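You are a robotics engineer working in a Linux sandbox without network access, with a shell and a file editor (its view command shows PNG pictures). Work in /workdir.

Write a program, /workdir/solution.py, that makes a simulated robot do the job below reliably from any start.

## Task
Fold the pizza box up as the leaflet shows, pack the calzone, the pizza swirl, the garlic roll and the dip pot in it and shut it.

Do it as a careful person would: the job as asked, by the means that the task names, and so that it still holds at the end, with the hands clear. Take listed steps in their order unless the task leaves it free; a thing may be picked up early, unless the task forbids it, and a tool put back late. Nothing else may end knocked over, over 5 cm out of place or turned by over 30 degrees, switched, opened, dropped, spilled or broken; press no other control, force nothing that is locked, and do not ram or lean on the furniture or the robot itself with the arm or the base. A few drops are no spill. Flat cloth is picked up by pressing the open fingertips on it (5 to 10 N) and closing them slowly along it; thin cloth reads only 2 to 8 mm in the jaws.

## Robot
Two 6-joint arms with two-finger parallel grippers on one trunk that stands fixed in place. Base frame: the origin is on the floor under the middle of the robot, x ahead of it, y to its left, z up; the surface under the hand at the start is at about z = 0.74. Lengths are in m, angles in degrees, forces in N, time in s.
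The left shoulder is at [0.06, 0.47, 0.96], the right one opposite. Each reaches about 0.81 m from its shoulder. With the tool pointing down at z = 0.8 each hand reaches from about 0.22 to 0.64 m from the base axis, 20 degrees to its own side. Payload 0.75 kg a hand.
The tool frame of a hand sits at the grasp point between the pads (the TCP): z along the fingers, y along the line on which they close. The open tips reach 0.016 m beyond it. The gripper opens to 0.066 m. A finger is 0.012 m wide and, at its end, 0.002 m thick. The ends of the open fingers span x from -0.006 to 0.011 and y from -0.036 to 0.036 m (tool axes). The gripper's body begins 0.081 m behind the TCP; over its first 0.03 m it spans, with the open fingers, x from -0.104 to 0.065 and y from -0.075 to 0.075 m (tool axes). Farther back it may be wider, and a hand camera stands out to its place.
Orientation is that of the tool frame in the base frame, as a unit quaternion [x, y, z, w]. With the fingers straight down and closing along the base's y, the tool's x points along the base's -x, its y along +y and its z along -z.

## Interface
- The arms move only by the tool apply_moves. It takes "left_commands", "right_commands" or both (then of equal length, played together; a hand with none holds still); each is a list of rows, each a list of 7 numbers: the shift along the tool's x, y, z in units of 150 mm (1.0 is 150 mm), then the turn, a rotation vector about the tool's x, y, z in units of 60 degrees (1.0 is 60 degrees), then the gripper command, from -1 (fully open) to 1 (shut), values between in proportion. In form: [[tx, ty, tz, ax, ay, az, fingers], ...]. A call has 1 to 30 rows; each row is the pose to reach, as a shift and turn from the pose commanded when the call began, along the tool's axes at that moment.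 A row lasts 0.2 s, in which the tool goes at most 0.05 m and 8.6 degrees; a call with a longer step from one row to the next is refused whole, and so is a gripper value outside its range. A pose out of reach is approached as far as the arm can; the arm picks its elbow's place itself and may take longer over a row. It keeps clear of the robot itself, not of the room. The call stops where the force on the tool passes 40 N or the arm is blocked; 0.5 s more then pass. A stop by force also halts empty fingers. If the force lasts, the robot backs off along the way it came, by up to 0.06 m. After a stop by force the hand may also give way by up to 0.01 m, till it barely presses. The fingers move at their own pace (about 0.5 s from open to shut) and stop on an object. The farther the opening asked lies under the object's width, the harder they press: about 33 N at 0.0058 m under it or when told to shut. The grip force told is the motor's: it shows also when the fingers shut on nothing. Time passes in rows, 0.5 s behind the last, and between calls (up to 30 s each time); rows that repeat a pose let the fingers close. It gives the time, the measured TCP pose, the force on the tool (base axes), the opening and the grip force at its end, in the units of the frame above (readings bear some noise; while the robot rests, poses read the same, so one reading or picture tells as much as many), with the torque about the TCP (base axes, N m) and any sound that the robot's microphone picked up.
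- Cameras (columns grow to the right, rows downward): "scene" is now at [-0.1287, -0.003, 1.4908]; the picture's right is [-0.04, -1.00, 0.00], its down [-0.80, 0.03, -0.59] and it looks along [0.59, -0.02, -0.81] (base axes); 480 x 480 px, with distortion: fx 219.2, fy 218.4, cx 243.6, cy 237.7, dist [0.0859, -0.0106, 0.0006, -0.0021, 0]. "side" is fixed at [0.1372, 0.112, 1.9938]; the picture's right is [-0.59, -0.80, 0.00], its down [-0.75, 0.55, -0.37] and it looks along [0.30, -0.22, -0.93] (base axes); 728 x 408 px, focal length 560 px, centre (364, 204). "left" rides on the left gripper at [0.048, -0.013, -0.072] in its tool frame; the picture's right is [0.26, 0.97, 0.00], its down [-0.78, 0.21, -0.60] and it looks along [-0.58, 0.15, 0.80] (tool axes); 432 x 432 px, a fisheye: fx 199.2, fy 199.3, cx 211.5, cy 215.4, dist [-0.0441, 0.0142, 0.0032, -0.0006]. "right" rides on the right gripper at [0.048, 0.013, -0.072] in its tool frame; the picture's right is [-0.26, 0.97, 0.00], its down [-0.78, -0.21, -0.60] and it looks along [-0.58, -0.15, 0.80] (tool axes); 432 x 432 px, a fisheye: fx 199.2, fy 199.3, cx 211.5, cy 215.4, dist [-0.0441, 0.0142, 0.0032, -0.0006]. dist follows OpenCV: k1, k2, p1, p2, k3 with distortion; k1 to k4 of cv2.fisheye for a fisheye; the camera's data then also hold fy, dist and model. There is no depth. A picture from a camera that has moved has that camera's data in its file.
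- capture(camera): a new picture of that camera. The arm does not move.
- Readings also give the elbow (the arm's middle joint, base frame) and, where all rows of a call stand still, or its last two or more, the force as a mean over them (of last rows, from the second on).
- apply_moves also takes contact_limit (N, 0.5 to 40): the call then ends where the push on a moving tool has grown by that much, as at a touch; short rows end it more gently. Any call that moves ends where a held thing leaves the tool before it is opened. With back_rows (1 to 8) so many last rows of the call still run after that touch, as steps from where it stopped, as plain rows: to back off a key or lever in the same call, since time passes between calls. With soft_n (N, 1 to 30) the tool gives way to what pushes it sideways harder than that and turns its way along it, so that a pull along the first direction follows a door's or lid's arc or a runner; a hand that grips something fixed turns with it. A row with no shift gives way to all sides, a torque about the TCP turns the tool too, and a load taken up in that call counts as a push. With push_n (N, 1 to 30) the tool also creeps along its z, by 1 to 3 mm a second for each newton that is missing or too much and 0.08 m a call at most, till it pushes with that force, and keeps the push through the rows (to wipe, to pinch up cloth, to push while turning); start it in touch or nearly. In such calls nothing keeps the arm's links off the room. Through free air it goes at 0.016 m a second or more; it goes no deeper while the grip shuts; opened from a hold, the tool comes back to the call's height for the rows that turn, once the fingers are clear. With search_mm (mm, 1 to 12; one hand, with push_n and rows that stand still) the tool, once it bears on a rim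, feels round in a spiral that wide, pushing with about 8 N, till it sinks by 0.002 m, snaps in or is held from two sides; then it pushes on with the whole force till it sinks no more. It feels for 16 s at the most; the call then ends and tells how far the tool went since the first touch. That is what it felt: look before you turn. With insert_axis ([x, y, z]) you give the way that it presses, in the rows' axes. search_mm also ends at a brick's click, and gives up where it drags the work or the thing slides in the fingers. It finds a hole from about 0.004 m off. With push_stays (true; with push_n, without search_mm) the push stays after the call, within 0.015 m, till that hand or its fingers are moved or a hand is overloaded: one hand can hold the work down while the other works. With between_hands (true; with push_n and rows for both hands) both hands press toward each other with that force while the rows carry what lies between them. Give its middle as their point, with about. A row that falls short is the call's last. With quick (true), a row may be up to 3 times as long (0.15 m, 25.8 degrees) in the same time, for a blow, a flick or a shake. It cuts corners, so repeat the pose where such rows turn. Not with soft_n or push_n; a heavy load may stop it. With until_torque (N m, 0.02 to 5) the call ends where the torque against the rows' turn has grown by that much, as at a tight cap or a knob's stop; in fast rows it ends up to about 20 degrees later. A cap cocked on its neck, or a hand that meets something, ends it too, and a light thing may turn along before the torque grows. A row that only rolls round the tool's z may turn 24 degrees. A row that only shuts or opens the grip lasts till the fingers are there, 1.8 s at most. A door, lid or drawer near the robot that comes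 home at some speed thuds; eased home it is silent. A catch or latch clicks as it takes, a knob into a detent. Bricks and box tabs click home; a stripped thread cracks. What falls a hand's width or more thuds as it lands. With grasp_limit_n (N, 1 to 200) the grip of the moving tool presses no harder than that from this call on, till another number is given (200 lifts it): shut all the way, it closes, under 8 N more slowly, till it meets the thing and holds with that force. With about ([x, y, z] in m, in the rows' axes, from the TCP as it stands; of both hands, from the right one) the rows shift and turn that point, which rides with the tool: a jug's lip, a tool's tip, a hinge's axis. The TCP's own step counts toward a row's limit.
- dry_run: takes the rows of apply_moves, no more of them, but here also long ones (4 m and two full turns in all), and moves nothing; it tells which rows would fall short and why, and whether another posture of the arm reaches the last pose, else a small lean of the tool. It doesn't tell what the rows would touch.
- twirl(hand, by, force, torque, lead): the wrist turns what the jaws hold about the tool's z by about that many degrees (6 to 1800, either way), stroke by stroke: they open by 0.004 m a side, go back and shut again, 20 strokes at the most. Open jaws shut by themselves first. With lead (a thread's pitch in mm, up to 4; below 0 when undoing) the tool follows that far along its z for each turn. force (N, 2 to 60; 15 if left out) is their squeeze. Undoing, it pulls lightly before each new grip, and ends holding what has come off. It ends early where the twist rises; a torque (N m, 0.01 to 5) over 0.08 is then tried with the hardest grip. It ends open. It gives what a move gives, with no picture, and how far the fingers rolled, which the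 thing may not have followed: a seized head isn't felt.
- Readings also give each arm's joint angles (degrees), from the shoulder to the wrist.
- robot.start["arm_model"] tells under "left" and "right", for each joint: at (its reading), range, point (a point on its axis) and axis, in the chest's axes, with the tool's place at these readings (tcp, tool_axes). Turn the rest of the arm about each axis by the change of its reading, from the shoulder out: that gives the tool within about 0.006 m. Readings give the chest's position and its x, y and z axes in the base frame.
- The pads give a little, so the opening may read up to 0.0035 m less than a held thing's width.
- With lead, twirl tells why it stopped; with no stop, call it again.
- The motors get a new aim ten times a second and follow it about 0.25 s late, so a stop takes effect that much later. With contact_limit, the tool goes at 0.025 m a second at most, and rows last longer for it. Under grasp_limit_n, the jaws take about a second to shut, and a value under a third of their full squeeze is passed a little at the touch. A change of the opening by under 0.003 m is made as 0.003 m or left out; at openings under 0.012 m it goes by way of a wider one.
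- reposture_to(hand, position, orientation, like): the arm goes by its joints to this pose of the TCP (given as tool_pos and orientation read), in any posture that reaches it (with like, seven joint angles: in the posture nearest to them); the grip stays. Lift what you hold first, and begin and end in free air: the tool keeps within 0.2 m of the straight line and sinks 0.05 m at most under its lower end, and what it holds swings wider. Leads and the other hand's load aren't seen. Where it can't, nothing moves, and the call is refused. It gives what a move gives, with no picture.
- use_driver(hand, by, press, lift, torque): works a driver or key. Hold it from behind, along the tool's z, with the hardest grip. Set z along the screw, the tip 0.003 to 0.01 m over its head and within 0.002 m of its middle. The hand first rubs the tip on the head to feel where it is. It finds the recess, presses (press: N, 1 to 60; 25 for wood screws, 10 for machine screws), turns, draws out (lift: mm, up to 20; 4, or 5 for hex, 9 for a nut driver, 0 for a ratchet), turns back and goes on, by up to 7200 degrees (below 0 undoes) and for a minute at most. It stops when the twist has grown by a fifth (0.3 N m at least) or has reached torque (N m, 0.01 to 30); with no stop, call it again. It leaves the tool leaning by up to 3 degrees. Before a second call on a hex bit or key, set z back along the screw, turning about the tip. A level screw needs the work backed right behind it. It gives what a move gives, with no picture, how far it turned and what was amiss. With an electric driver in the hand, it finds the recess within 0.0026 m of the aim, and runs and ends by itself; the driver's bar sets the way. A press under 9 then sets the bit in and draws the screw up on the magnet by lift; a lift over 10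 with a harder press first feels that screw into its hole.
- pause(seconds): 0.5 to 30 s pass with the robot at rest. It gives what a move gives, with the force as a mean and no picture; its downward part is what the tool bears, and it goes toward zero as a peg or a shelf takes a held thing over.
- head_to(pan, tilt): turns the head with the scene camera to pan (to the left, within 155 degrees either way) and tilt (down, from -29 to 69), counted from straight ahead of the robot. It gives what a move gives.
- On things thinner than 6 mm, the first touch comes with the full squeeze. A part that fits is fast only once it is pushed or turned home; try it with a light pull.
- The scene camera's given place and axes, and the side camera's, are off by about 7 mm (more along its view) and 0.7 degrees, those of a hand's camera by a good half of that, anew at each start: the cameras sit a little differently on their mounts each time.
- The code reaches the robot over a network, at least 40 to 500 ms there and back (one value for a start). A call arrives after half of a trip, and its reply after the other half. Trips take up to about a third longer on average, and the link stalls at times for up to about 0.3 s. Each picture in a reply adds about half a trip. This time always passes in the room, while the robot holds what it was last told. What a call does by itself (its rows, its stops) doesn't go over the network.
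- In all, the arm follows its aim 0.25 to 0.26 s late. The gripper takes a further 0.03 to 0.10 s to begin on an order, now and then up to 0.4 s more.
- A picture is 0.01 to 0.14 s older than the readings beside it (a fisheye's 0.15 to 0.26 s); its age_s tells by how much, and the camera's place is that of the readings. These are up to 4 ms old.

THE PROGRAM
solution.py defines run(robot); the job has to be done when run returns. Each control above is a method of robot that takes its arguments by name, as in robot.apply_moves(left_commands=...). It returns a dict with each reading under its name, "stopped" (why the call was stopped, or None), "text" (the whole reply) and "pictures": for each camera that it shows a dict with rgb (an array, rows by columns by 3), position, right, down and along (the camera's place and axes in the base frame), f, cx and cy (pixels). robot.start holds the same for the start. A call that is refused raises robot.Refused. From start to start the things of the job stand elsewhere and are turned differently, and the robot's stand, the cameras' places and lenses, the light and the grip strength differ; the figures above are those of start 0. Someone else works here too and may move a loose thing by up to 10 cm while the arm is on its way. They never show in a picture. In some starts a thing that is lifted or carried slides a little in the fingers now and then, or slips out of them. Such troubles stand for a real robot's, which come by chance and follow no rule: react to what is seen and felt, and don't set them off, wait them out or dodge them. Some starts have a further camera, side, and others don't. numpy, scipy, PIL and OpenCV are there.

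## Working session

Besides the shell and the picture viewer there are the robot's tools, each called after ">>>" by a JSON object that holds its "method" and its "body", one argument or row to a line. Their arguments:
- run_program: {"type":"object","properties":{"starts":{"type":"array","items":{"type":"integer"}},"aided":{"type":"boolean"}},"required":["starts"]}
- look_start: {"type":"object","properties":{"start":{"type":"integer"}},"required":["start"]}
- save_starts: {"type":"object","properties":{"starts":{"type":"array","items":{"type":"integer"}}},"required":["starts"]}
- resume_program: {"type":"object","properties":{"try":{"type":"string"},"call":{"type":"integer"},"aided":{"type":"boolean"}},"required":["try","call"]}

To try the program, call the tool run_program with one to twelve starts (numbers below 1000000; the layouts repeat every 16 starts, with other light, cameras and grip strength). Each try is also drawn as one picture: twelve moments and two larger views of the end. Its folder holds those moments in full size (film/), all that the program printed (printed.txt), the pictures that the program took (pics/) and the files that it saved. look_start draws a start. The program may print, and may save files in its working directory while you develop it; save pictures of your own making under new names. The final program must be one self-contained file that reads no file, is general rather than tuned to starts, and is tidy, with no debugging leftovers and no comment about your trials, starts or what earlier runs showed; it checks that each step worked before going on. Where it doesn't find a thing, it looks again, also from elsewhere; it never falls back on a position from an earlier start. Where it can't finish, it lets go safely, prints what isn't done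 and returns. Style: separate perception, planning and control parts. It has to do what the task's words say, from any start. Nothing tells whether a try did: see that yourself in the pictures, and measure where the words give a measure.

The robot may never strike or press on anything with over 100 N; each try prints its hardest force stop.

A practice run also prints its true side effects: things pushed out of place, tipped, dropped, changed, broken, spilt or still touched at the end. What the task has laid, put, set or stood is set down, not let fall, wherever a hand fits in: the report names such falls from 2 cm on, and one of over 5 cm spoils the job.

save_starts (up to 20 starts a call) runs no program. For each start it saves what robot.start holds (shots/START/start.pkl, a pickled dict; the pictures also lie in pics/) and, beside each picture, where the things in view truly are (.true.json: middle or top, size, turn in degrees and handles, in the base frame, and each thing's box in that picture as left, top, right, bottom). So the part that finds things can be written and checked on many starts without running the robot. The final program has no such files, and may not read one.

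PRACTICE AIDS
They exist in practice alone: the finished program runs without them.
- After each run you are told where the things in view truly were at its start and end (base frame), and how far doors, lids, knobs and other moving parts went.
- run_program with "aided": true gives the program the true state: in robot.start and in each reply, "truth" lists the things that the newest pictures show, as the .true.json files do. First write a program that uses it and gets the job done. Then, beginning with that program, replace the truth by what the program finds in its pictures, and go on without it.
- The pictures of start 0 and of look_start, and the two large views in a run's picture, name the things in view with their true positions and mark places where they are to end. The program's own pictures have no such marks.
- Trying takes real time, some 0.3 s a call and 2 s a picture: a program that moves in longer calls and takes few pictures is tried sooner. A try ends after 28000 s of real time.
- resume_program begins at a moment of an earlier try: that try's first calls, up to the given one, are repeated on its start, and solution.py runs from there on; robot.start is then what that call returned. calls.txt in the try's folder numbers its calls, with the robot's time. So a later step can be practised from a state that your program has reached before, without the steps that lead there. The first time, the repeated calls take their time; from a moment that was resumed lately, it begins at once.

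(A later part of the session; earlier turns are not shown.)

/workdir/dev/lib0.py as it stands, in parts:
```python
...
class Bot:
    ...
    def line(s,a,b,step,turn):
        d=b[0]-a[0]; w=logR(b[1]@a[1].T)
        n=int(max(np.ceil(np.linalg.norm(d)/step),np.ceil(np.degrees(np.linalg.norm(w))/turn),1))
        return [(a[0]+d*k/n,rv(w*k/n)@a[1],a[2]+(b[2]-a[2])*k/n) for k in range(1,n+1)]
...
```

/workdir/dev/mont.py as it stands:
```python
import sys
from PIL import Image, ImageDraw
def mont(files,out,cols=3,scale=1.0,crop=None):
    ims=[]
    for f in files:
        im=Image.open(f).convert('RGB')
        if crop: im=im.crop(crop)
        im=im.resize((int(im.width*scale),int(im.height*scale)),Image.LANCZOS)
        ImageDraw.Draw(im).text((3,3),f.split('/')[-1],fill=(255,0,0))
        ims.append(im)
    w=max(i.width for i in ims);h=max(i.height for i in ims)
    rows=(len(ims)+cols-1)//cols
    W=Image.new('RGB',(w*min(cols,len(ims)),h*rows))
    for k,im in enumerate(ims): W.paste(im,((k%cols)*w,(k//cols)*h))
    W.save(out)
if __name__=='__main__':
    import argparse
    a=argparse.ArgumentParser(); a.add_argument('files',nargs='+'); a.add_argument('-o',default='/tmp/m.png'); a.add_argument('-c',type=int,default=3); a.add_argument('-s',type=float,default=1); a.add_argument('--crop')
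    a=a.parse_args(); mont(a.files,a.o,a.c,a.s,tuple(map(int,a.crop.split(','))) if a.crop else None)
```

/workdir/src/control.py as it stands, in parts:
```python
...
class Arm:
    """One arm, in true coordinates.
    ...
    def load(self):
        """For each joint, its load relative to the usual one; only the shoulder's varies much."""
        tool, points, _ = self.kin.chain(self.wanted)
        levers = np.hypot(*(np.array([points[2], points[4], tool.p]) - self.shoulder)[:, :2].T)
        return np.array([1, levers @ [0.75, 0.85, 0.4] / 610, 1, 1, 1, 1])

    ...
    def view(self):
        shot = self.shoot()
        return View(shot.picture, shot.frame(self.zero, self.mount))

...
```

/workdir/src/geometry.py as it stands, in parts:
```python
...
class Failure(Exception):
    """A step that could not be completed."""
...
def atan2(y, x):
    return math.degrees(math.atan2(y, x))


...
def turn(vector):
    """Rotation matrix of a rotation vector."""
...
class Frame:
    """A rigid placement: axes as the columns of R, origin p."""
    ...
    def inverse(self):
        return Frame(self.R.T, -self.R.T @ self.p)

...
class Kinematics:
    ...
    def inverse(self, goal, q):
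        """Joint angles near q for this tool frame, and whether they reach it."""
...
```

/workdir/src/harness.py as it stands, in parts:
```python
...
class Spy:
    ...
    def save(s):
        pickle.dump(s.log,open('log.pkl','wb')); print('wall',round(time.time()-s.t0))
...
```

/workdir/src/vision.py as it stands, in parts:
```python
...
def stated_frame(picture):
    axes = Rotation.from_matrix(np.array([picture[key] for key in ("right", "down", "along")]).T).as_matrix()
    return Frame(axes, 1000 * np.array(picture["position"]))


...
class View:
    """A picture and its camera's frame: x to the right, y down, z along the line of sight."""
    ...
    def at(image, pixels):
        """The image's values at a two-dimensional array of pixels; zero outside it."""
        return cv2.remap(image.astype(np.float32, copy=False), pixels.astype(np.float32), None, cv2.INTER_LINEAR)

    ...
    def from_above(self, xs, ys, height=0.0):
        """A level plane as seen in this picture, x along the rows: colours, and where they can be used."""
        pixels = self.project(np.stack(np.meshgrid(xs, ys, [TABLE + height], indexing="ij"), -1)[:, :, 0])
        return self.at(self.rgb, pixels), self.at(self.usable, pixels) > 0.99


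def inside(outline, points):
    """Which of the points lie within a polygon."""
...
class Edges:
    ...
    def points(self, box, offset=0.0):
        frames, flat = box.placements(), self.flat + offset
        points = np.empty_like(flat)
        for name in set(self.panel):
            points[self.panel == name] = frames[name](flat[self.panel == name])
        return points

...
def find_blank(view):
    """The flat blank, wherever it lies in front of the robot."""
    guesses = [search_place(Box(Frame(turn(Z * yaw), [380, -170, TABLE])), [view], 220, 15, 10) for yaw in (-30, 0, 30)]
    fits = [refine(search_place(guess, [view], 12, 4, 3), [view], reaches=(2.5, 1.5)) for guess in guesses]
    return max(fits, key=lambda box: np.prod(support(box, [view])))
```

View /tmp/m.png

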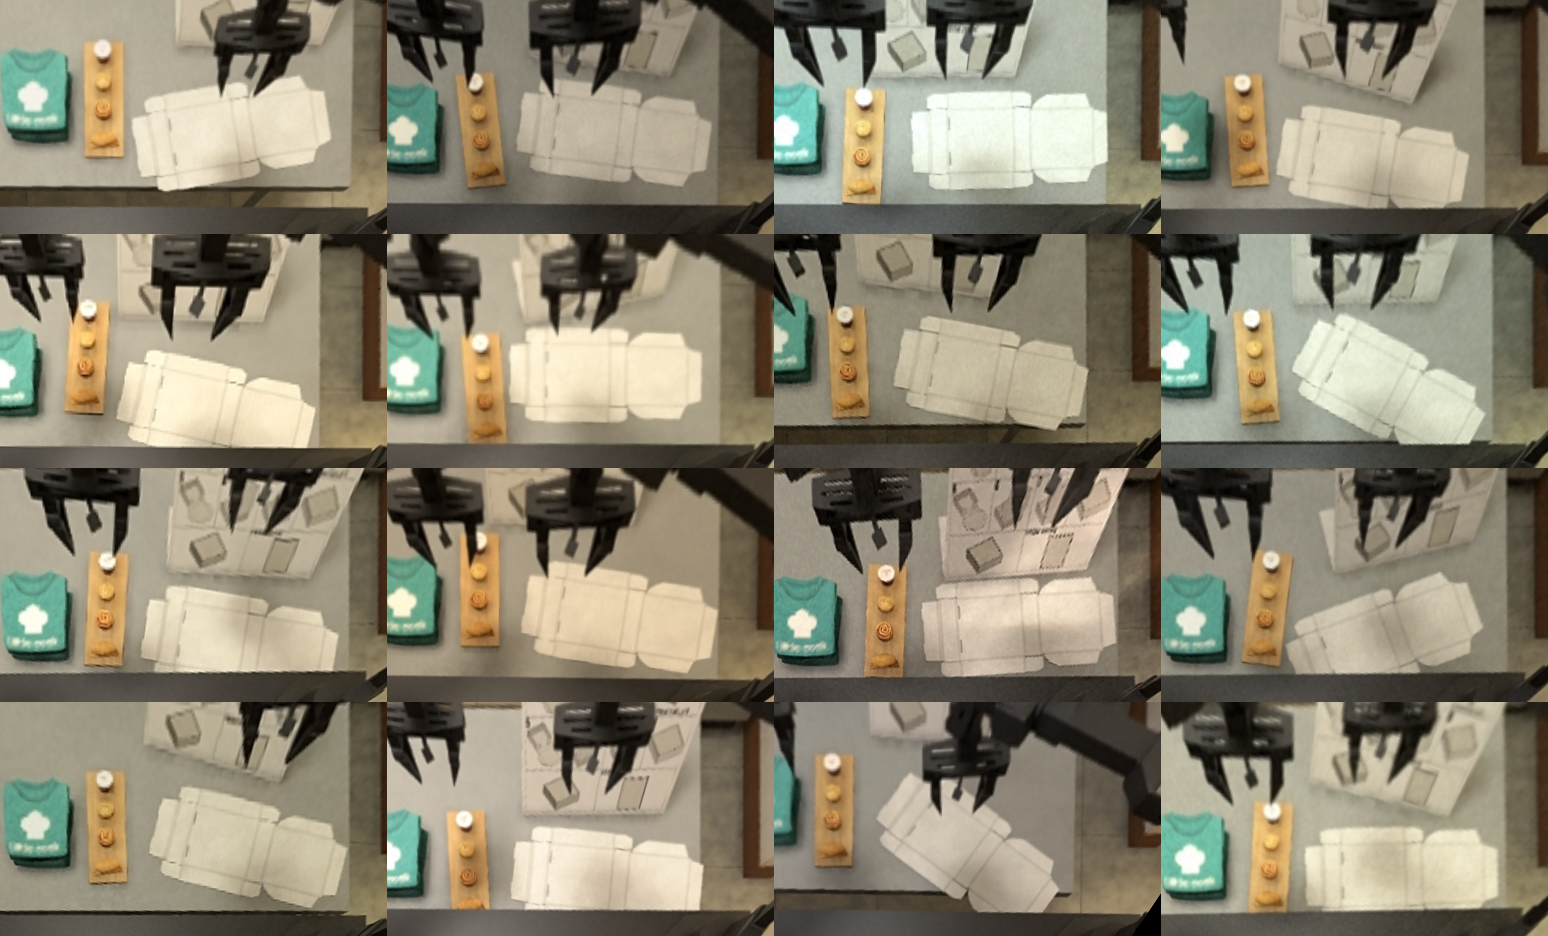

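```bash
cd /workdir; cat > src/room.py <<'E'
from calib import *

# ---------------------------------------------------------------------------
# Perception: the free part of the table
# ---------------------------------------------------------------------------

BOARD_TOP = 10.0
PLATFORM_EDGE, PLATFORM_TOP = 175.0, 92.0


@dataclass
class Line:
    """A line on the table; distances are positive on the side away from which `outward` points."""

    point: np.ndarray
    outward: np.ndarray

    def distance(self, points):
        return (self.point - points[..., :2]) @ self.outward


@dataclass
class Room:
    """The lines that bound the free part of the table, and the board's middle and long axis."""

    near: Line
    right: Line
    leaflet: Line
    board: Line
    board_frame: Frame

    def support(self, points):
        """How far points lie within the table's edges."""
        return np.minimum(self.near.distance(points), self.right.distance(points))

    def clearance(self, points):
        """How far points stay from the robot's platform, the leaflet, the food and what lies behind the board."""
        height, board = points[..., 2] - TABLE, self.board.distance(points)
        return np.minimum.reduce([np.maximum(points[..., 0] - PLATFORM_EDGE, height - PLATFORM_TOP),
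                                  np.maximum(self.leaflet.distance(points) + 0.28 * height, height - 275),
                                  np.maximum(board, height - BOARD_TOP - 2), np.maximum(board + 10, height - 36),
                                  np.maximum(board + 130, height - 70)])


class TopView:
    """The table as seen from above, without the blank."""

    STEP = 3.0

    def __init__(self, view, blank):
        self.corner = np.array([150.0, -780.0])
        xs, ys = (start + self.STEP * np.arange(count) for start, count in zip(self.corner, (260, 420)))
        self.rgb, usable = view.from_above(xs, ys)
        flat = blank.frame.inverse()(np.stack(np.meshgrid(xs, ys, [TABLE], indexing="ij"), -1)[:, :, 0])
        covered = np.any([inside(panel.outline, flat) for panel in PANELS.values()], 0)
        self.white = np.median(self.rgb[covered & usable], 0)
        self.free = 1.0 - cv2.dilate(np.uint8(covered), np.ones((5, 5)))
        self.slopes = np.gradient(cv2.GaussianBlur(np.log(self.rgb + 10), (0, 0), 1.0), axis=(0, 1))

    def first_line(self, start, heading, length, slides, spins):
        """The first straight edge of this length that is met from a point outward."""
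        steps, along = np.arange(40, 480, self.STEP), np.linspace(-length / 2, length / 2, 70)
        fits = []
        for spin in spins:
            outward, sideways = turn(Z * (heading + spin))[:2, :2].T
            across, lengthwise = (np.abs(np.tensordot(way, self.slopes, 1)).max(-1) for way in (outward, sideways))
            strength = np.maximum(across - lengthwise, 0) ** 2
            for slide in slides:
                middles = start + np.outer(steps, turn(Z * heading)[:2, 0]) + slide * turn(Z * heading)[:2, 1]
                pixels = ((middles[:, None] + np.outer(along, sideways) - self.corner) / self.STEP)[..., ::-1]
                weight = View.at(self.free, pixels)
                score = (View.at(strength / (strength + 0.012 ** 2), pixels) * weight).sum(1) / np.maximum(weight.sum(1), 25)
                fits += [(step, value, Line(middle, outward)) for step, value, middle in zip(steps, score, middles) if value > 0.55]
        if not fits:
            return Line(start + steps[-1] * turn(Z * heading)[:2, 0], turn(Z * heading)[:2, 0])
        nearest = min(line.distance(start) for _, _, line in fits)
        return max((fit for fit in fits if fit[2].distance(start) < nearest + 18), key=lambda fit: fit[1])[2]

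    def board(self, within):
        """The frame of the wooden board: x along it, away from the robot."""
        tint = np.log((self.rgb + 10) / (self.white + 10))
        wood = cv2.morphologyEx(np.uint8(tint[..., 0] - tint[..., 2] > 0.42), cv2.MORPH_OPEN, np.ones((3, 3)))
        count, labels = cv2.connectedComponents(wood)
        patches = [self.corner + self.STEP * np.argwhere(labels == label) for label in range(1, count)]
        patches = [patch[within(patch) > 0] for patch in patches]
        patch = max(patches, key=len, default=[])
        if len(patch) < 1200:
            raise Failure("the board with the food is not in sight")
        middle, size, angle = cv2.minAreaRect(np.float32(patch))
        yaw = (angle + 90 * (size[1] > size[0]) + 90) % 180 - 90
        return Frame(turn(Z * yaw), [*middle, TABLE + BOARD_TOP])


def survey(view, blank):
    top, middle = TopView(view, blank), blank.frame.p[:2]
    near = top.first_line(middle, 180, 800, [0], [-1.5, 0, 1.5])
    leaflet = top.first_line(middle, 0, 380, np.arange(-240, 241, 30), np.arange(-20, 21, 2))
    right = top.first_line(near.point + [160, 0], -90, 280, [0], [-1.5, 0, 1.5])
    frame = top.board(lambda points: np.minimum(near.distance(points), right.distance(points)))
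    return Room(near, right, leaflet, Line(frame([0, -57.5, 0])[:2], frame.R[:2, 1]), frame)
E
cat > /tmp/s2.py <<'E'
import sys,pickle,json,time; sys.path.insert(0,'/workdir/src')
from room import *
from PIL import Image
ims=[]; R={}
xs,ys=np.arange(150,850,3.),np.arange(-760,400,3.)
for s in range(16):
    st=pickle.load(open(f'shots/{s}/start.pkl','rb')); p=st['pictures']['scene']
    v=View(p,stated_frame(p)); b=find_blank(v); t0=time.time(); r=survey(v,b); dt=time.time()-t0
    rgb,ok=v.from_above(xs,ys); im=np.uint8(rgb).copy()
    for l,c in ((r.near,(255,0,0)),(r.right,(0,255,0)),(r.leaflet,(0,0,255)),(r.board,(255,0,255))):
        d=np.array([-l.outward[1],l.outward[0]]); P=[((l.point+d*t-[150,-760])/3)[::-1].astype(int) for t in(-200,200)]
        cv2.line(im,tuple(map(int,P[0])),tuple(map(int,P[1])),c,1)
    ims.append(im[::-1,::-1]); R[s]=(r,b)
    print(s,'%.1fs near %d right %d leaf'%(dt,r.near.point[0],r.right.point[1]),r.leaflet.point.round(),round(atan2(*r.leaflet.outward[::-1])),'board',r.board_frame.p[:2].round(),round(atan2(*r.board_frame.R[1::-1,0])))
W=np.vstack([np.hstack(ims[i:i+4]) for i in range(0,16,4)])
Image.fromarray(W).save('/tmp/m.png'); pickle.dump(R,open('/tmp/rooms.pkl','wb'))
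E
python /tmp/s2.py
```

```text
0 0.6s near 287 right -656 leaf [ 578. -331.] 18 board [549.  88.] 0
1 0.6s near 238 right -592 leaf [ 568. -319.] -4 board [455. 117.] 6
2 0.6s near 237 right -597 leaf [ 536. -320.] 14 board [410. 130.] -3
3 0.6s near 224 right -572 leaf [ 493. -274.] -10 board [453. 143.] 3
4 0.6s near 212 right -557 leaf [ 587. -194.] 0 board [475. 139.] -3
5 0.6s near 220 right -599 leaf [ 549. -293.] 4 board [388. 106.] 4
6 0.6s near 281 right -537 leaf [ 548. -320.] -10 board [465. 175.] 2
7 0.6s near 226 right -594 leaf [ 645. -239.] 0 board [446. 112.] 4
8 0.6s near 236 right -646 leaf [ 464. -355.] -12 board [426.  80.] -4
9 0.6s near 220 right -595 leaf [ 513. -337.] -4 board [480. 122.] 0
10 0.6s near 224 right -632 leaf [ 484. -340.] 20 board [395.  63.] -2
11 0.6s near 234 right -639 leaf [ 476. -254.] 20 board [427.  81.] -7
12 0.6s near 226 right -649 leaf [ 531. -415.] -14 board [474.  79.] 1
13 0.5s near 227 right -541 leaf [ 449. -297.] -6 board [373. 154.] 1
14 0.5s near 282 right -502 leaf [ 608. -118.] 18 board [520. 219.] 0
15 0.5s near 226 right -633 leaf [ 468. -357.] 2 board [382.  69.] -4
```

View /tmp/m.png

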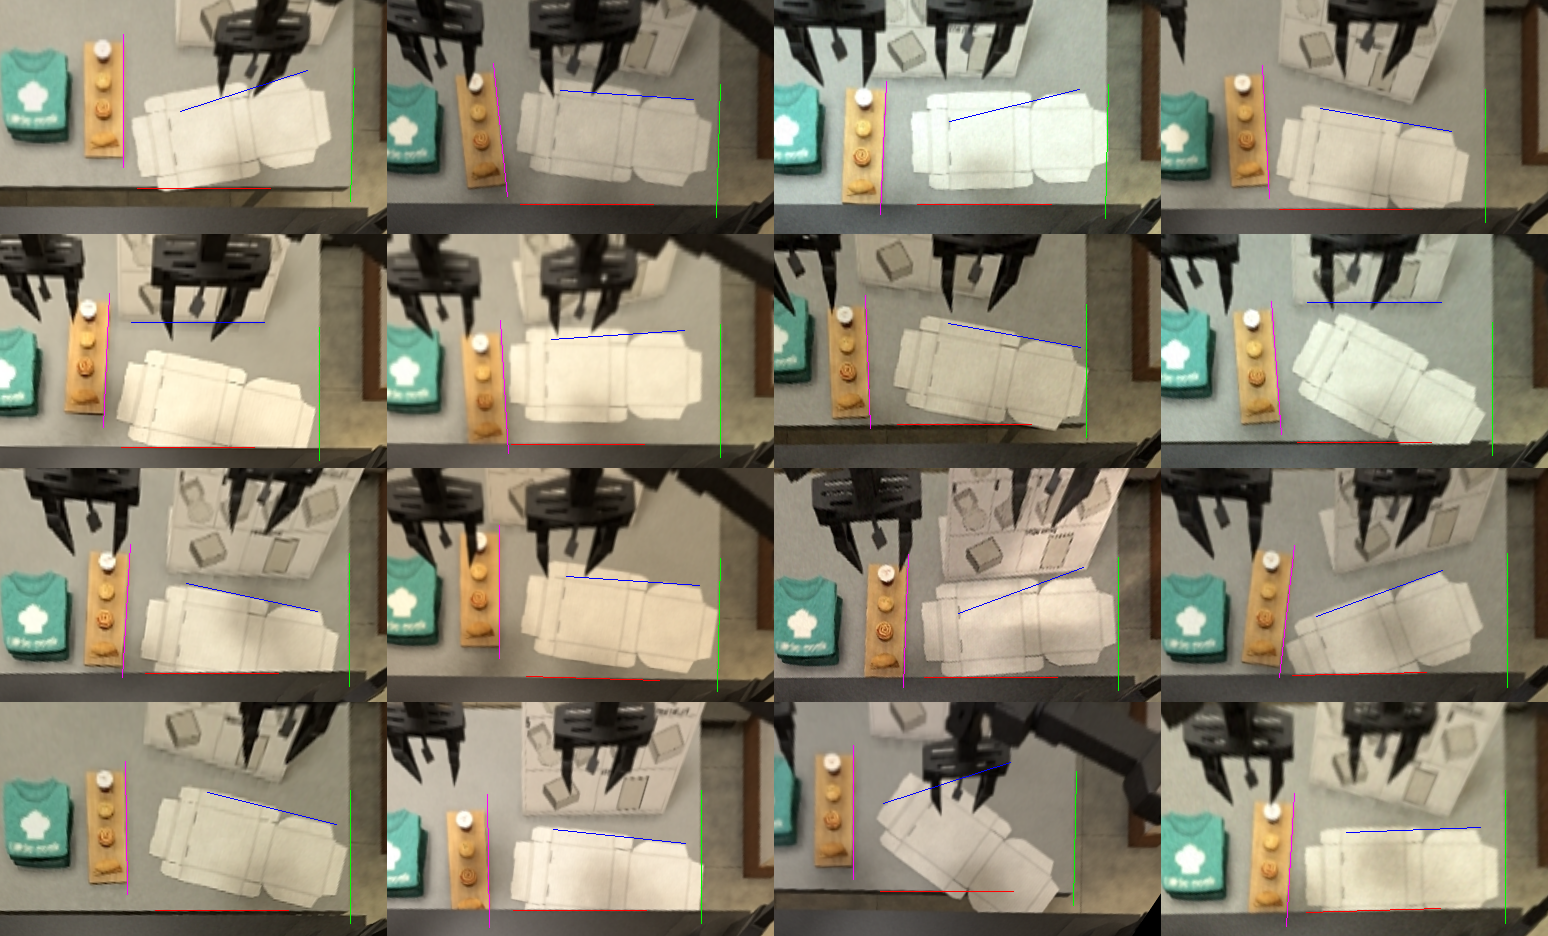

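```bash
cd /workdir; python - <<'E'
import re
s=open('src/room.py').read()
s=s.replace('''def first_line(self, start, heading, length, slides, spins):
        """The first straight edge of this length that is met from a point outward."""''','''def first_line(self, start, heading, length, slides, spins, signs=(1, -1)):
        """The first straight edge of this length that is met from a point outward; sign 1 is one that brightens."""''')
s=s.replace('''            across, lengthwise = (np.abs(np.tensordot(way, self.slopes, 1)).max(-1) for way in (outward, sideways))
            strength = np.maximum(across - lengthwise, 0) ** 2''','''            across = np.max([sign * np.tensordot(outward, self.slopes, 1).max(-1) for sign in signs], 0)
            strength = np.maximum(across - np.abs(np.tensordot(sideways, self.slopes, 1)).mean(-1), 0) ** 2''')
s=s.replace("np.max([sign * np.tensordot(outward, self.slopes, 1).max(-1) for sign in signs], 0)","np.max([np.tensordot(sign * outward, self.slopes, 1) for sign in signs], (0, 3))")
s=s.replace("np.arange(-20, 21, 2))","np.arange(-20, 21, 2), [1])")
open('src/room.py','w').write(s)
E
python /tmp/s2.py | cut -d' ' -f1,7-
```

```text
0 leaf [ 710. -331.] 0 board [549.  88.] 0
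1 leaf [ 742. -229.] 6 board [455. 117.] 6
2 leaf [ 620. -110.] 0 board [410. 130.] -3
3 leaf [ 601. -154.] -18 board [453. 143.] 3
4 leaf [ 719. -224.] 4 board [475. 139.] -3
5 leaf [ 702. -263.] 6 board [388. 106.] 4
6 leaf [683. -50.] -6 board [465. 175.] 2
7 leaf [ 645. -239.] 0 board [446. 112.] 4
8 leaf [ 530. -325.] -2 board [426.  80.] -4
9 leaf [696. -97.] -2 board [480. 122.] 0
10 leaf [ 517. -340.] 10 board [395.  63.] -2
11 leaf [ 578. -314.] 14 board [427.  81.] -7
12 leaf [ 666. -235.] -16 board [474.  79.] 1
13 leaf [ 515. -237.] 0 board [373. 154.] 1
14 leaf [728. -88.] -8 board [520. 219.] 0
15 leaf [ 555. -267.] -14 board [382.  69.] -4
```

View /tmp/m.png

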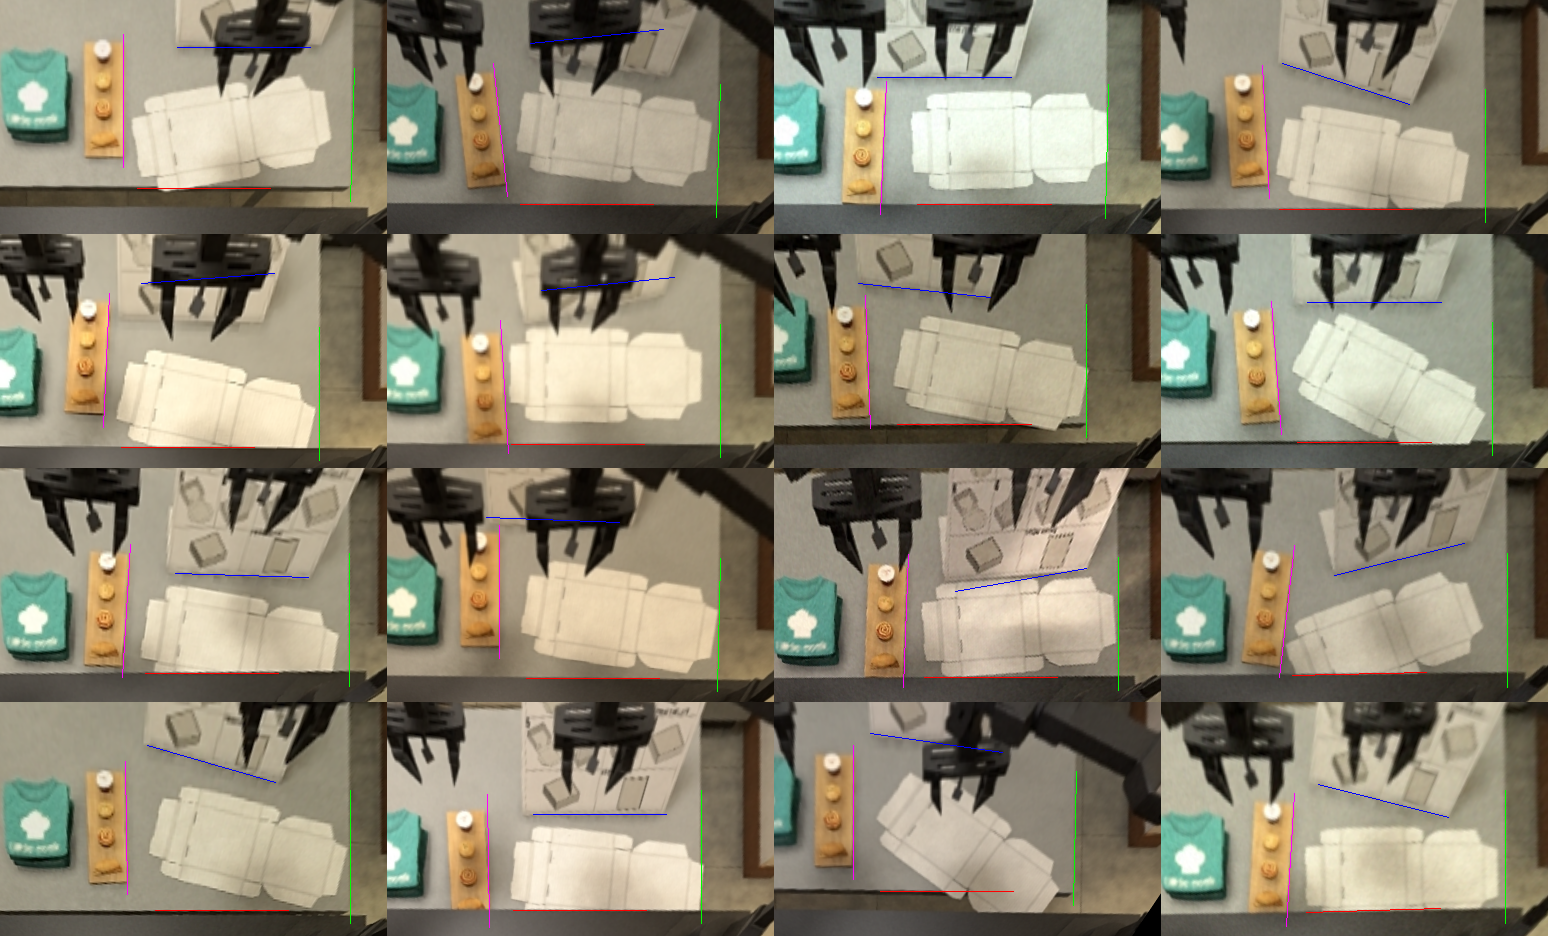

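```bash
cd /workdir; python - <<'E'
s=open('src/room.py').read()
s=s.replace("        self.free = 1.0 - cv2.dilate(np.uint8(covered), np.ones((5, 5)))\n","        hidden = ~usable & (xs[:, None] > blank.frame.p[0]) & (ys > -480)\n        self.free = 1.0 - cv2.dilate(np.uint8(covered | hidden), np.ones((5, 5)))\n")
open('src/room.py','w').write(s)
E
python /tmp/s2.py | cut -d' ' -f1,7- | awk 'NR==2||NR==5||NR==6||NR==11'
cat > /tmp/s3.py <<'E'
import sys,pickle,json,time,glob; sys.path.insert(0,'/workdir/src')
from room import *
from PIL import Image
ims=[]
xs,ys=np.arange(150,850,3.),np.arange(-760,400,3.)
for f in sorted(glob.glob('runs/05*/cal.pkl')):
    d=pickle.load(open(f,'rb')); p=d[0]
    v=View(p,stated_frame(p)); b=find_blank(v); r=survey(v,b)
    rgb,ok=v.from_above(xs,ys); im=np.uint8(rgb).copy()
    for l,c in ((r.near,(255,0,0)),(r.right,(0,255,0)),(r.leaflet,(0,0,255)),(r.board,(255,0,255))):
        d=np.array([-l.outward[1],l.outward[0]]); P=[((l.point+d*t-[150,-760])/3)[::-1].astype(int) for t in(-200,200)]
        cv2.line(im,tuple(map(int,P[0])),tuple(map(int,P[1])),c,1)
    ims.append(im[::-1,::-1])
ims+=[ims[0]*0]*(-len(ims)%4)
Image.fromarray(np.vstack([np.hstack(ims[i:i+4]) for i in range(0,len(ims),4)])).save('/tmp/m.png')
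E
python /tmp/s3.py
```

```text
1 leaf [ 661. -229.] -12 board [455. 117.] 6
4 leaf [ 593. -164.] -6 board [475. 139.] -3
5 leaf [ 894. -413.] -8 board [388. 106.] 4
10 leaf [ 517. -340.] 10 board [395.  63.] -2
```

View /tmp/m.png

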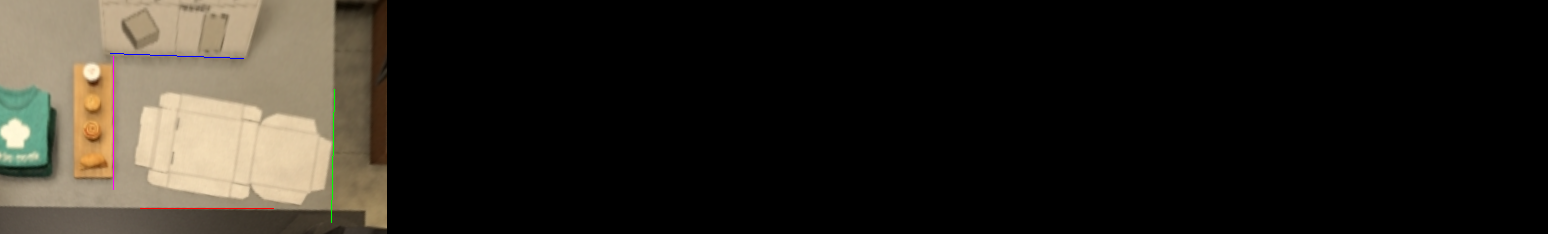

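```bash
cd /workdir; for r in 033 034 039 041 045 048; do echo $r $(ls runs/${r}_start9/pics | grep -c png) $(ls runs/${r}_start9/pics | grep png | sed 's/.*_//' | sort | uniq -c | tr '\n' ' '); done; python - <<'E'
import pickle,sys
sys.path.insert(0,'/workdir/src')
for r in ('033','034','039','045'):
    try: log=pickle.load(open(f'runs/{r}_start9/log.pkl','rb'))
    except Exception as e: print(e); continue
    print(r,len(log),[(c,n,list(x.get('pictures',{}))) for c,n,k,x in log][1:5], [list(x.get('pictures',{}).get('right',{})) for c,n,k,x in log][2])
E
```

```text
033 4 4 side.png
034 4 4 side.png
039 14 14 side.png
041 16 6 scene.png 10 side.png
045 32 10 scene.png 22 side.png
048 22 2 left.png 1 scene.png 19 side.png
033 42 [(308, 'capture', ['side']), (309, 'apply_moves', []), (310, 'apply_moves', []), (311, 'apply_moves', [])] []
034 83 [(349, 'capture', ['side']), (350, 'apply_moves', []), (351, 'apply_moves', []), (352, 'apply_moves', [])] []
039 197 [(480, 'capture', ['side']), (481, 'apply_moves', []), (482, 'apply_moves', []), (483, 'apply_moves', [])] []
045 84 [(724, 'capture', ['side']), (725, 'apply_moves', []), (726, 'apply_moves', []), (727, 'apply_moves', [])] []
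```

```bash
cd /workdir; ls runs/03[5-7]_start9/pics/*right.png runs/03[5-7]_start9/pics/*left.png runs/048_start9/pics/*left.png 2>/dev/null; python dev/mont.py $(ls runs/037_start9/pics/*right.png runs/036_start9/pics/*left.png runs/048_start9/pics/*left.png | head -6) -c 3
```

```text
runs/035_start9/pics/519_left.png
runs/035_start9/pics/524_left.png
runs/035_start9/pics/529_left.png
runs/035_start9/pics/537_left.png
runs/036_start9/pics/526_left.png
runs/036_start9/pics/531_left.png
runs/037_start9/pics/532_left.png
runs/037_start9/pics/554_left.png
runs/048_start9/pics/879_left.png
runs/048_start9/pics/899_left.pngls: cannot access 'runs/037_start9/pics/*right.png': No such file or directory
```

View /tmp/m.png

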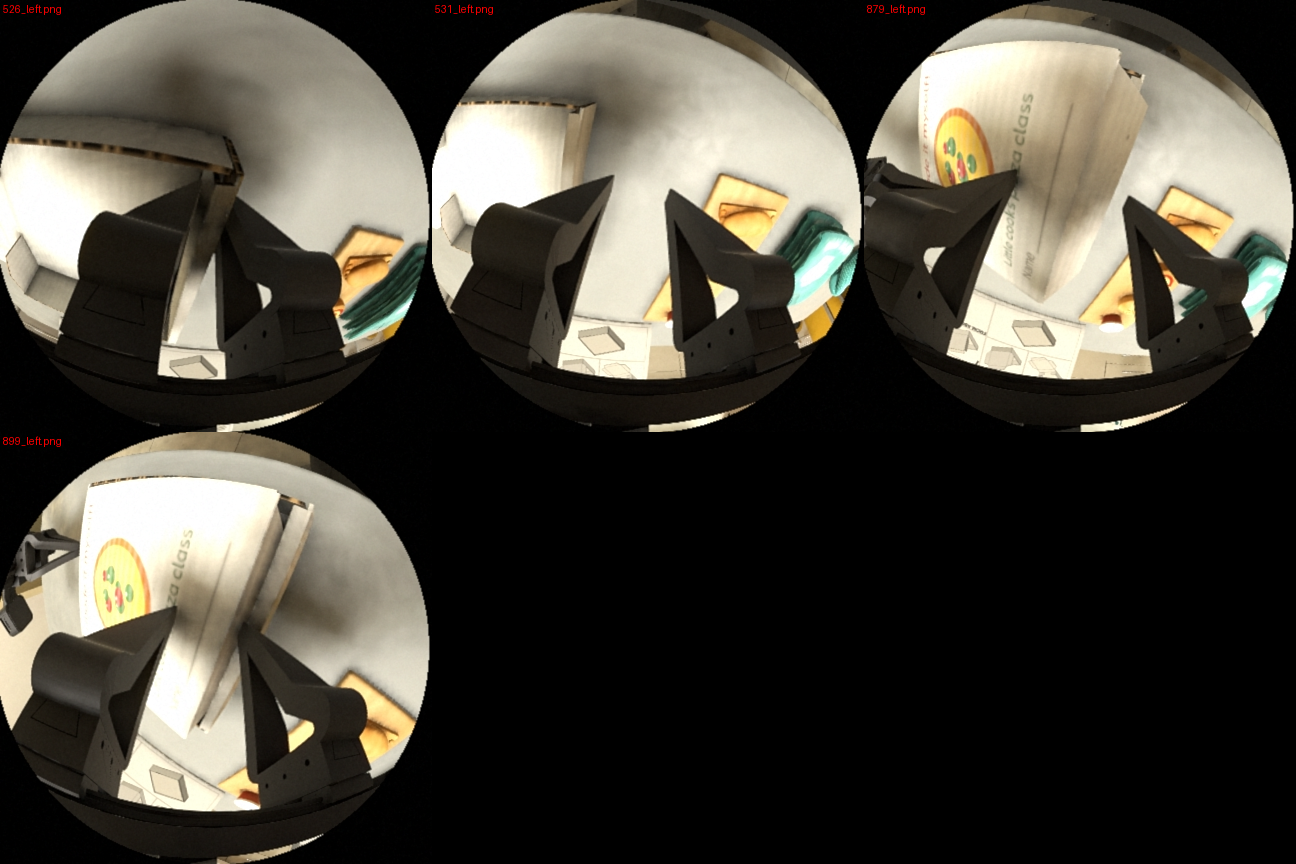

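```bash
cd /workdir; python - <<'E'
import pickle,sys
sys.path.insert(0,'src')
from control import *
np.set_printoptions(precision=1,suppress=True,linewidth=200)
st=pickle.load(open('shots/9/start.pkl','rb'))
class Rb: start=st
for h in('left','right'):
    a=Arm(Rb,h); print(a.kin.limits.tolist(),a.kin.at); print(a.kin.points.round().tolist(), a.shoulder)
E
grep -h "" runs/034_start9/printed.txt | cut -c1-200 | head -20; cat runs/048_start9/printed.txt | cut -c1-210 | head -30
```

```text
[[-175.0, 175.0], [-104.0, 70.0], [2.0, 178.0], [-175.0, 175.0], [-105.0, 126.0], [-175.0, 175.0]] [51.6 15.7 79.7  0.  85.8 51.3]
[[60.0, 470.0, 912.0], [60.0, 470.0, 960.0], [146.0, 362.0, 1233.0], [270.0, 205.0, 1214.0], [332.0, 127.0, 1204.0], [330.0, 129.0, 1099.0]] [ 60.2 470.1 959.9]
[[-175.0, 175.0], [-104.0, 70.0], [2.0, 178.0], [-175.0, 175.0], [-105.0, 126.0], [-175.0, 175.0]] [60.8 17.6 68.3 -0.1 95.4 60.6]
[[60.0, -470.0, 912.0], [60.0, -470.0, 960.0], [132.0, -341.0, 1228.0], [229.0, -167.0, 1242.0], [278.0, -80.0, 1250.0], [277.0, -82.0, 1145.0]] [  60.2 -469.9  959.9]
358 t753 over r e[ 1.9 -3.5 -1.2] r[ 1.2  1.1 -2.5] F[ 7  5 15] w8.2/6 | fS=140 fBE=-5 fFE=-5 nS=89 fW=6 nBE=-42 nFE=-41 nW=10 box 364 -223 741 yaw -3 tilt 0
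359 t764 held r e[-0.4 -3.8 -3.3] r[ 0.7  1.5 -2.3] F[ 5  2 12] w7.8/6 | fS=145 fBE=-20 fFE=-19 nS=89 fW=6 nBE=-42 nFE=-41 nW=10 box 363 -223 741 yaw -3 tilt 0
360 t775 held r e[-1.4 -4.1 -4.1] r[ 0.7  1.7 -2.3] F[ 4  1 12] w7.8/6 | fS=146 fBE=-24 fFE=-24 nS=89 fW=6 nBE=-42 nFE=-41 nW=10 box 363 -223 741 yaw -3 tilt 0
361 t786 held r e[-1.9 -4.2 -4.5] r[ 0.6  1.8 -2.3] F[ 3  1 12] w7.8/6 | fS=147 fBE=-27 fFE=-27 nS=89 fW=6 nBE=-42 nFE=-41 nW=10 box 363 -223 741 yaw -3 tilt 0
364 t792 left r e[-0.   0.2  2.4] r[ 0.2 -0.1  0.3] F[ 0  0 -6] w23.8/0 | fS=88 fBE=-13 fFE=-12 FW=1 nS=89 fW=6 nBE=-42 nFE=-41 nW=10 box 364 -225 742 yaw 0 tilt 0
CK a 365
371 t804 hold l e[-0.3  0.4  2. ] r[ 1.  -1.1 -1.1] F[-4  5 20] w0.0/24 | fS=88 fBE=-13 fFE=-12 nS=89 fW=6 nBE=-42 nFE=-41 nW=10 box 366 -230 742 yaw -1 tilt 0
380 t826 at 170 r e[ 4.5 -0.9  4.4] r[ 0.7 -0.5 -2.6] F[ 8  4 -6] w2.7/30 | fS=88 fBE=-13 fFE=-12 FW=-3 nS=87 fW=6 nBE=162 nFE=-41 nW=10 box 367 -231 746 yaw 0 tilt 0
384 t838 left r e[0.7 0.5 4.2] r[ 0.8 -0.6  0.2] F[ 0  0 -7] w16.0/0 | fS=88 fBE=-13 fFE=-12 nS=90 fW=6 nBE=85 nFE=-41 nW=10 box 366 -231 742 yaw -1 tilt 0
393 t858 at 175 r e[-4.9  2.2  2. ] r[-0.3  0.5  2.5] F[-14  -6  13] w3.7/30 | fS=87 fBE=164 fFE=-12 nS=90 fW=6 nBE=85 nFE=-41 nW=10 box 367 -231 742 yaw 0 tilt 0
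397 t872 left r e[-0.5  0.7  5. ] r[ 0.7 -0.3  0. ] F[-1  0 -5] w16.0/0 | fS=88 fBE=85 fFE=-12 nS=90 fW=6 nBE=85 nFE=-41 nW=10 box 368 -231 742 yaw 0 tilt 0
406 t894 at 155 r e[0.1 2.5 3.9] r[ 0.6 -0.5  1.1] F[ 5  8 -3] w2.0/29 | fS=88 fBE=85 fFE=-12 nS=90 fW=6 nBE=85 nFE=153 nW=10 box 367 -231 742 yaw -1 tilt 0
409 t900 left r e[-1.   1.1  2.5] r[ 0.2 -0.3 -0.1] F[ 0  0 -7] w16.0/0 | fS=88 fBE=85 fFE=-12 nS=91 fW=6 nBE=85 nFE=79 nW=10 box 367 -231 742 yaw -1 tilt 0
416 t911 hold l e[ 0.5 -0.6  2.1] r[ 0.2 -0.9 -1.2] F[-4  8 18] w0.0/24 | fS=88 fBE=85 fFE=-12 nS=91 fW=6 nBE=85 nFE=79 nW=10 box 368 -235 742 yaw 0 tilt 0
425 t932 at 160 r e[-1.6  1.8  2.9] r[ 0.6  0.1 -0.4] F[-10  -7   9] w2.0/30 | fS=92 fBE=85 fFE=159 nS=91 fW=6 nBE=85 nFE=79 nW=10 box 372 -234 741 yaw 1 tilt 0
428 t938 left r e[-2.5  0.7  1.7] r[ 0.3 -0.1  0.6] F[ 0  0 -5] w15.6/0 | fS=88 fBE=85 fFE=83 nS=91 fW=6 nBE=85 nFE=79 nW=10 box 372 -234 742 yaw 1 tilt 0
430 t940 done  | fS=88 fBE=85 fFE=83 nS=91 fW=6 nBE=85 nFE=79 nW=10 box 372 -233 741 yaw 1 tilt 0
CK b 430
wall 106
777 t1498 anchor l e[ 0.2 -0.  -0.3] r[ 0.6 -1.3 -1.6] F[-2  2 10] w0.0/22 | fS=89 fBE=90 fFE=90 FW=90 BW=42 WT=81 IW=98 nS=90 fW=90 nBE=90 LID=14 nFE=90 nW=89 FL=74 box 316 -108 742 yaw 2 tilt 1
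783 t1506 up hinge v -105 corner [-52. 225.] r e[ 0.4 -2.1  0.5] r[-0.2 -0.8  0.4] F[-6 -4  2] w0.0/23 | BW=79 LID=27 box 316 -108 742 yaw 2 tilt 0
785 t1508 45 hinge v -96 corner [ 28. 184.] r e[ 0.1 -2.3  0.7] r[-0.4 -0.5  0.1] F[-6 -5  4] w0.0/23 | BW=90 LID=42 box 316 -108 742 yaw 2 tilt 0
789 t1513 68 hinge v -96 corner [ 71. 123.] r e[ 1.1 -1.5  1.6] r[-0.3 -0.2  0. ] F[-6 -4  6] w0.0/23 | LID=66 box 316 -107 741 yaw 2 tilt 0
CK a 789
799 t1524 touch hinge v -97 corner [ 75. 113.] l e[-0.1  0.8 -2.5] r[ 0.2 -0.1  0.3] F[ 4 -8  2] w61.9/0 | LID=69 box 316 -106 741 yaw 2 tilt 0
802 t1527 R off hinge v -97 corner [ 75. 112.] l e[-0.1  0.8 -2.5] r[ 0.2 -0.1  0.3] F[ 4 -8  2] w61.9/0 |  box 316 -106 741 yaw 2 tilt 0
807 t1532 stop hinge v -96 corner [ 75. 112.] r e[-3.2 -0.1 -0.2] r[-0.1  0.3  0.8] F[ 4  0 -3] w0.0/23 | LID=70 box 316 -106 741 yaw 2 tilt 0
809 t1534 (70, 80) hinge v -97 corner [ 77.1 106. ] l e[-1.7  0.8 -5. ] r[0.4 0.1 0. ] F[ 3 -8  1] w44.2/1 | LID=72 box 316 -108 741 yaw 2 tilt 0
811 t1536 (71, 92) hinge v -96 corner [82. 94.] l e[  0.5   2.9 -11.3] r[ 1.1  0.2 -0. ] F[  6 -12  -2] w41.5/0 | LID=76 FL=80 box 317 -109 741 yaw 2 tilt 0
813 t1538 (72, 102) hinge v -96 corner [82. 91.] l e[  1.2   3.4 -10.7] r[1.1 0.3 0.1] F[  5 -10  -2] w38.8/1 | LID=77 FL=88 box 317 -109 741 yaw 1 tilt 0
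815 t1539 (73, 112) hinge v -96 corner [83. 88.] l e[  1.3   4.5 -11.7] r[1.3 0.4 0.3] F[  5 -10  -3] w36.0/1 | LID=78 FL=96 box 317 -109 741 yaw 1 tilt 0
817 t1542 (77, 112) hinge v -96 corner [85. 76.] l e[  1.2   4.  -10.5] r[1.1 0.3 0. ] F[  6 -10  -3] w36.0/0 | LID=82 FL=95 box 317 -109 741 yaw 1 tilt 0
819 t1544 (80, 110) hinge v -96 corner [85. 70.] l e[ 1.2  3.3 -8.4] r[0.8 0.5 0.3] F[ 4 -8 -2] w36.0/0 | LID=84 FL=94 box 317 -109 741 yaw 1 tilt 0
CK b 820
822 t1547 let go hinge v -99 corner [82. 75.] l e[-0.7  0.8 -0.4] r[ 0.3 -0.1 -0.2] F[1 0 2] w62.6/0 | BW=87 LID=85 FL=91 box 316 -100 741 yaw 1 tilt 0
824 t1550 home hinge v -98 corner [85. 43.] l e[-1.5  2.7 -5.1] r[ 0.9 -0.2 -0.5] F[ 0 -2  4] w62.6/1 | fBE=91 BW=89 LID=93 FL=87 box 315 -99 741 yaw 1 tilt 0
827 t1554 off hinge v -97 corner [86. 43.] l e[ -0.8   2.1 -11.3] r[ 1.5  0.2 -0. ] F[ 1 -1 -6] w62.2/0 |  box 315 -99 741 yaw 1 tilt 0
829 t1575 wait hinge v -97 corner [86. 43.] l e[ 0.5  0.4 -5.4] r[ 0.9 -0.2  0.1] F[ 1 -2 -4] w62.2/0 | fBE=90 box 315 -99 741 yaw 1 tilt 0
92.9 89.1 87.2
831 t1596 wait hinge v -97 corner [86. 43.] l e[ 1.   0.6 -3.1] r[ 0.6 -0.3  0.2] F[ 3 -5 -1] w62.2/0 |  box 315 -99 741 yaw 1 tilt 0
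92.9 89.1 87.2
833 t1617 wait hinge v -97 corner [86. 43.] l e[ 1.1  0.7 -1.7] r[ 0.5 -0.3  0.2] F[ 2 -3 -1] w62.2/0 |  box 315 -99 741 yaw 1 tilt 0
92.9 89.1 87.2
wall 53
```

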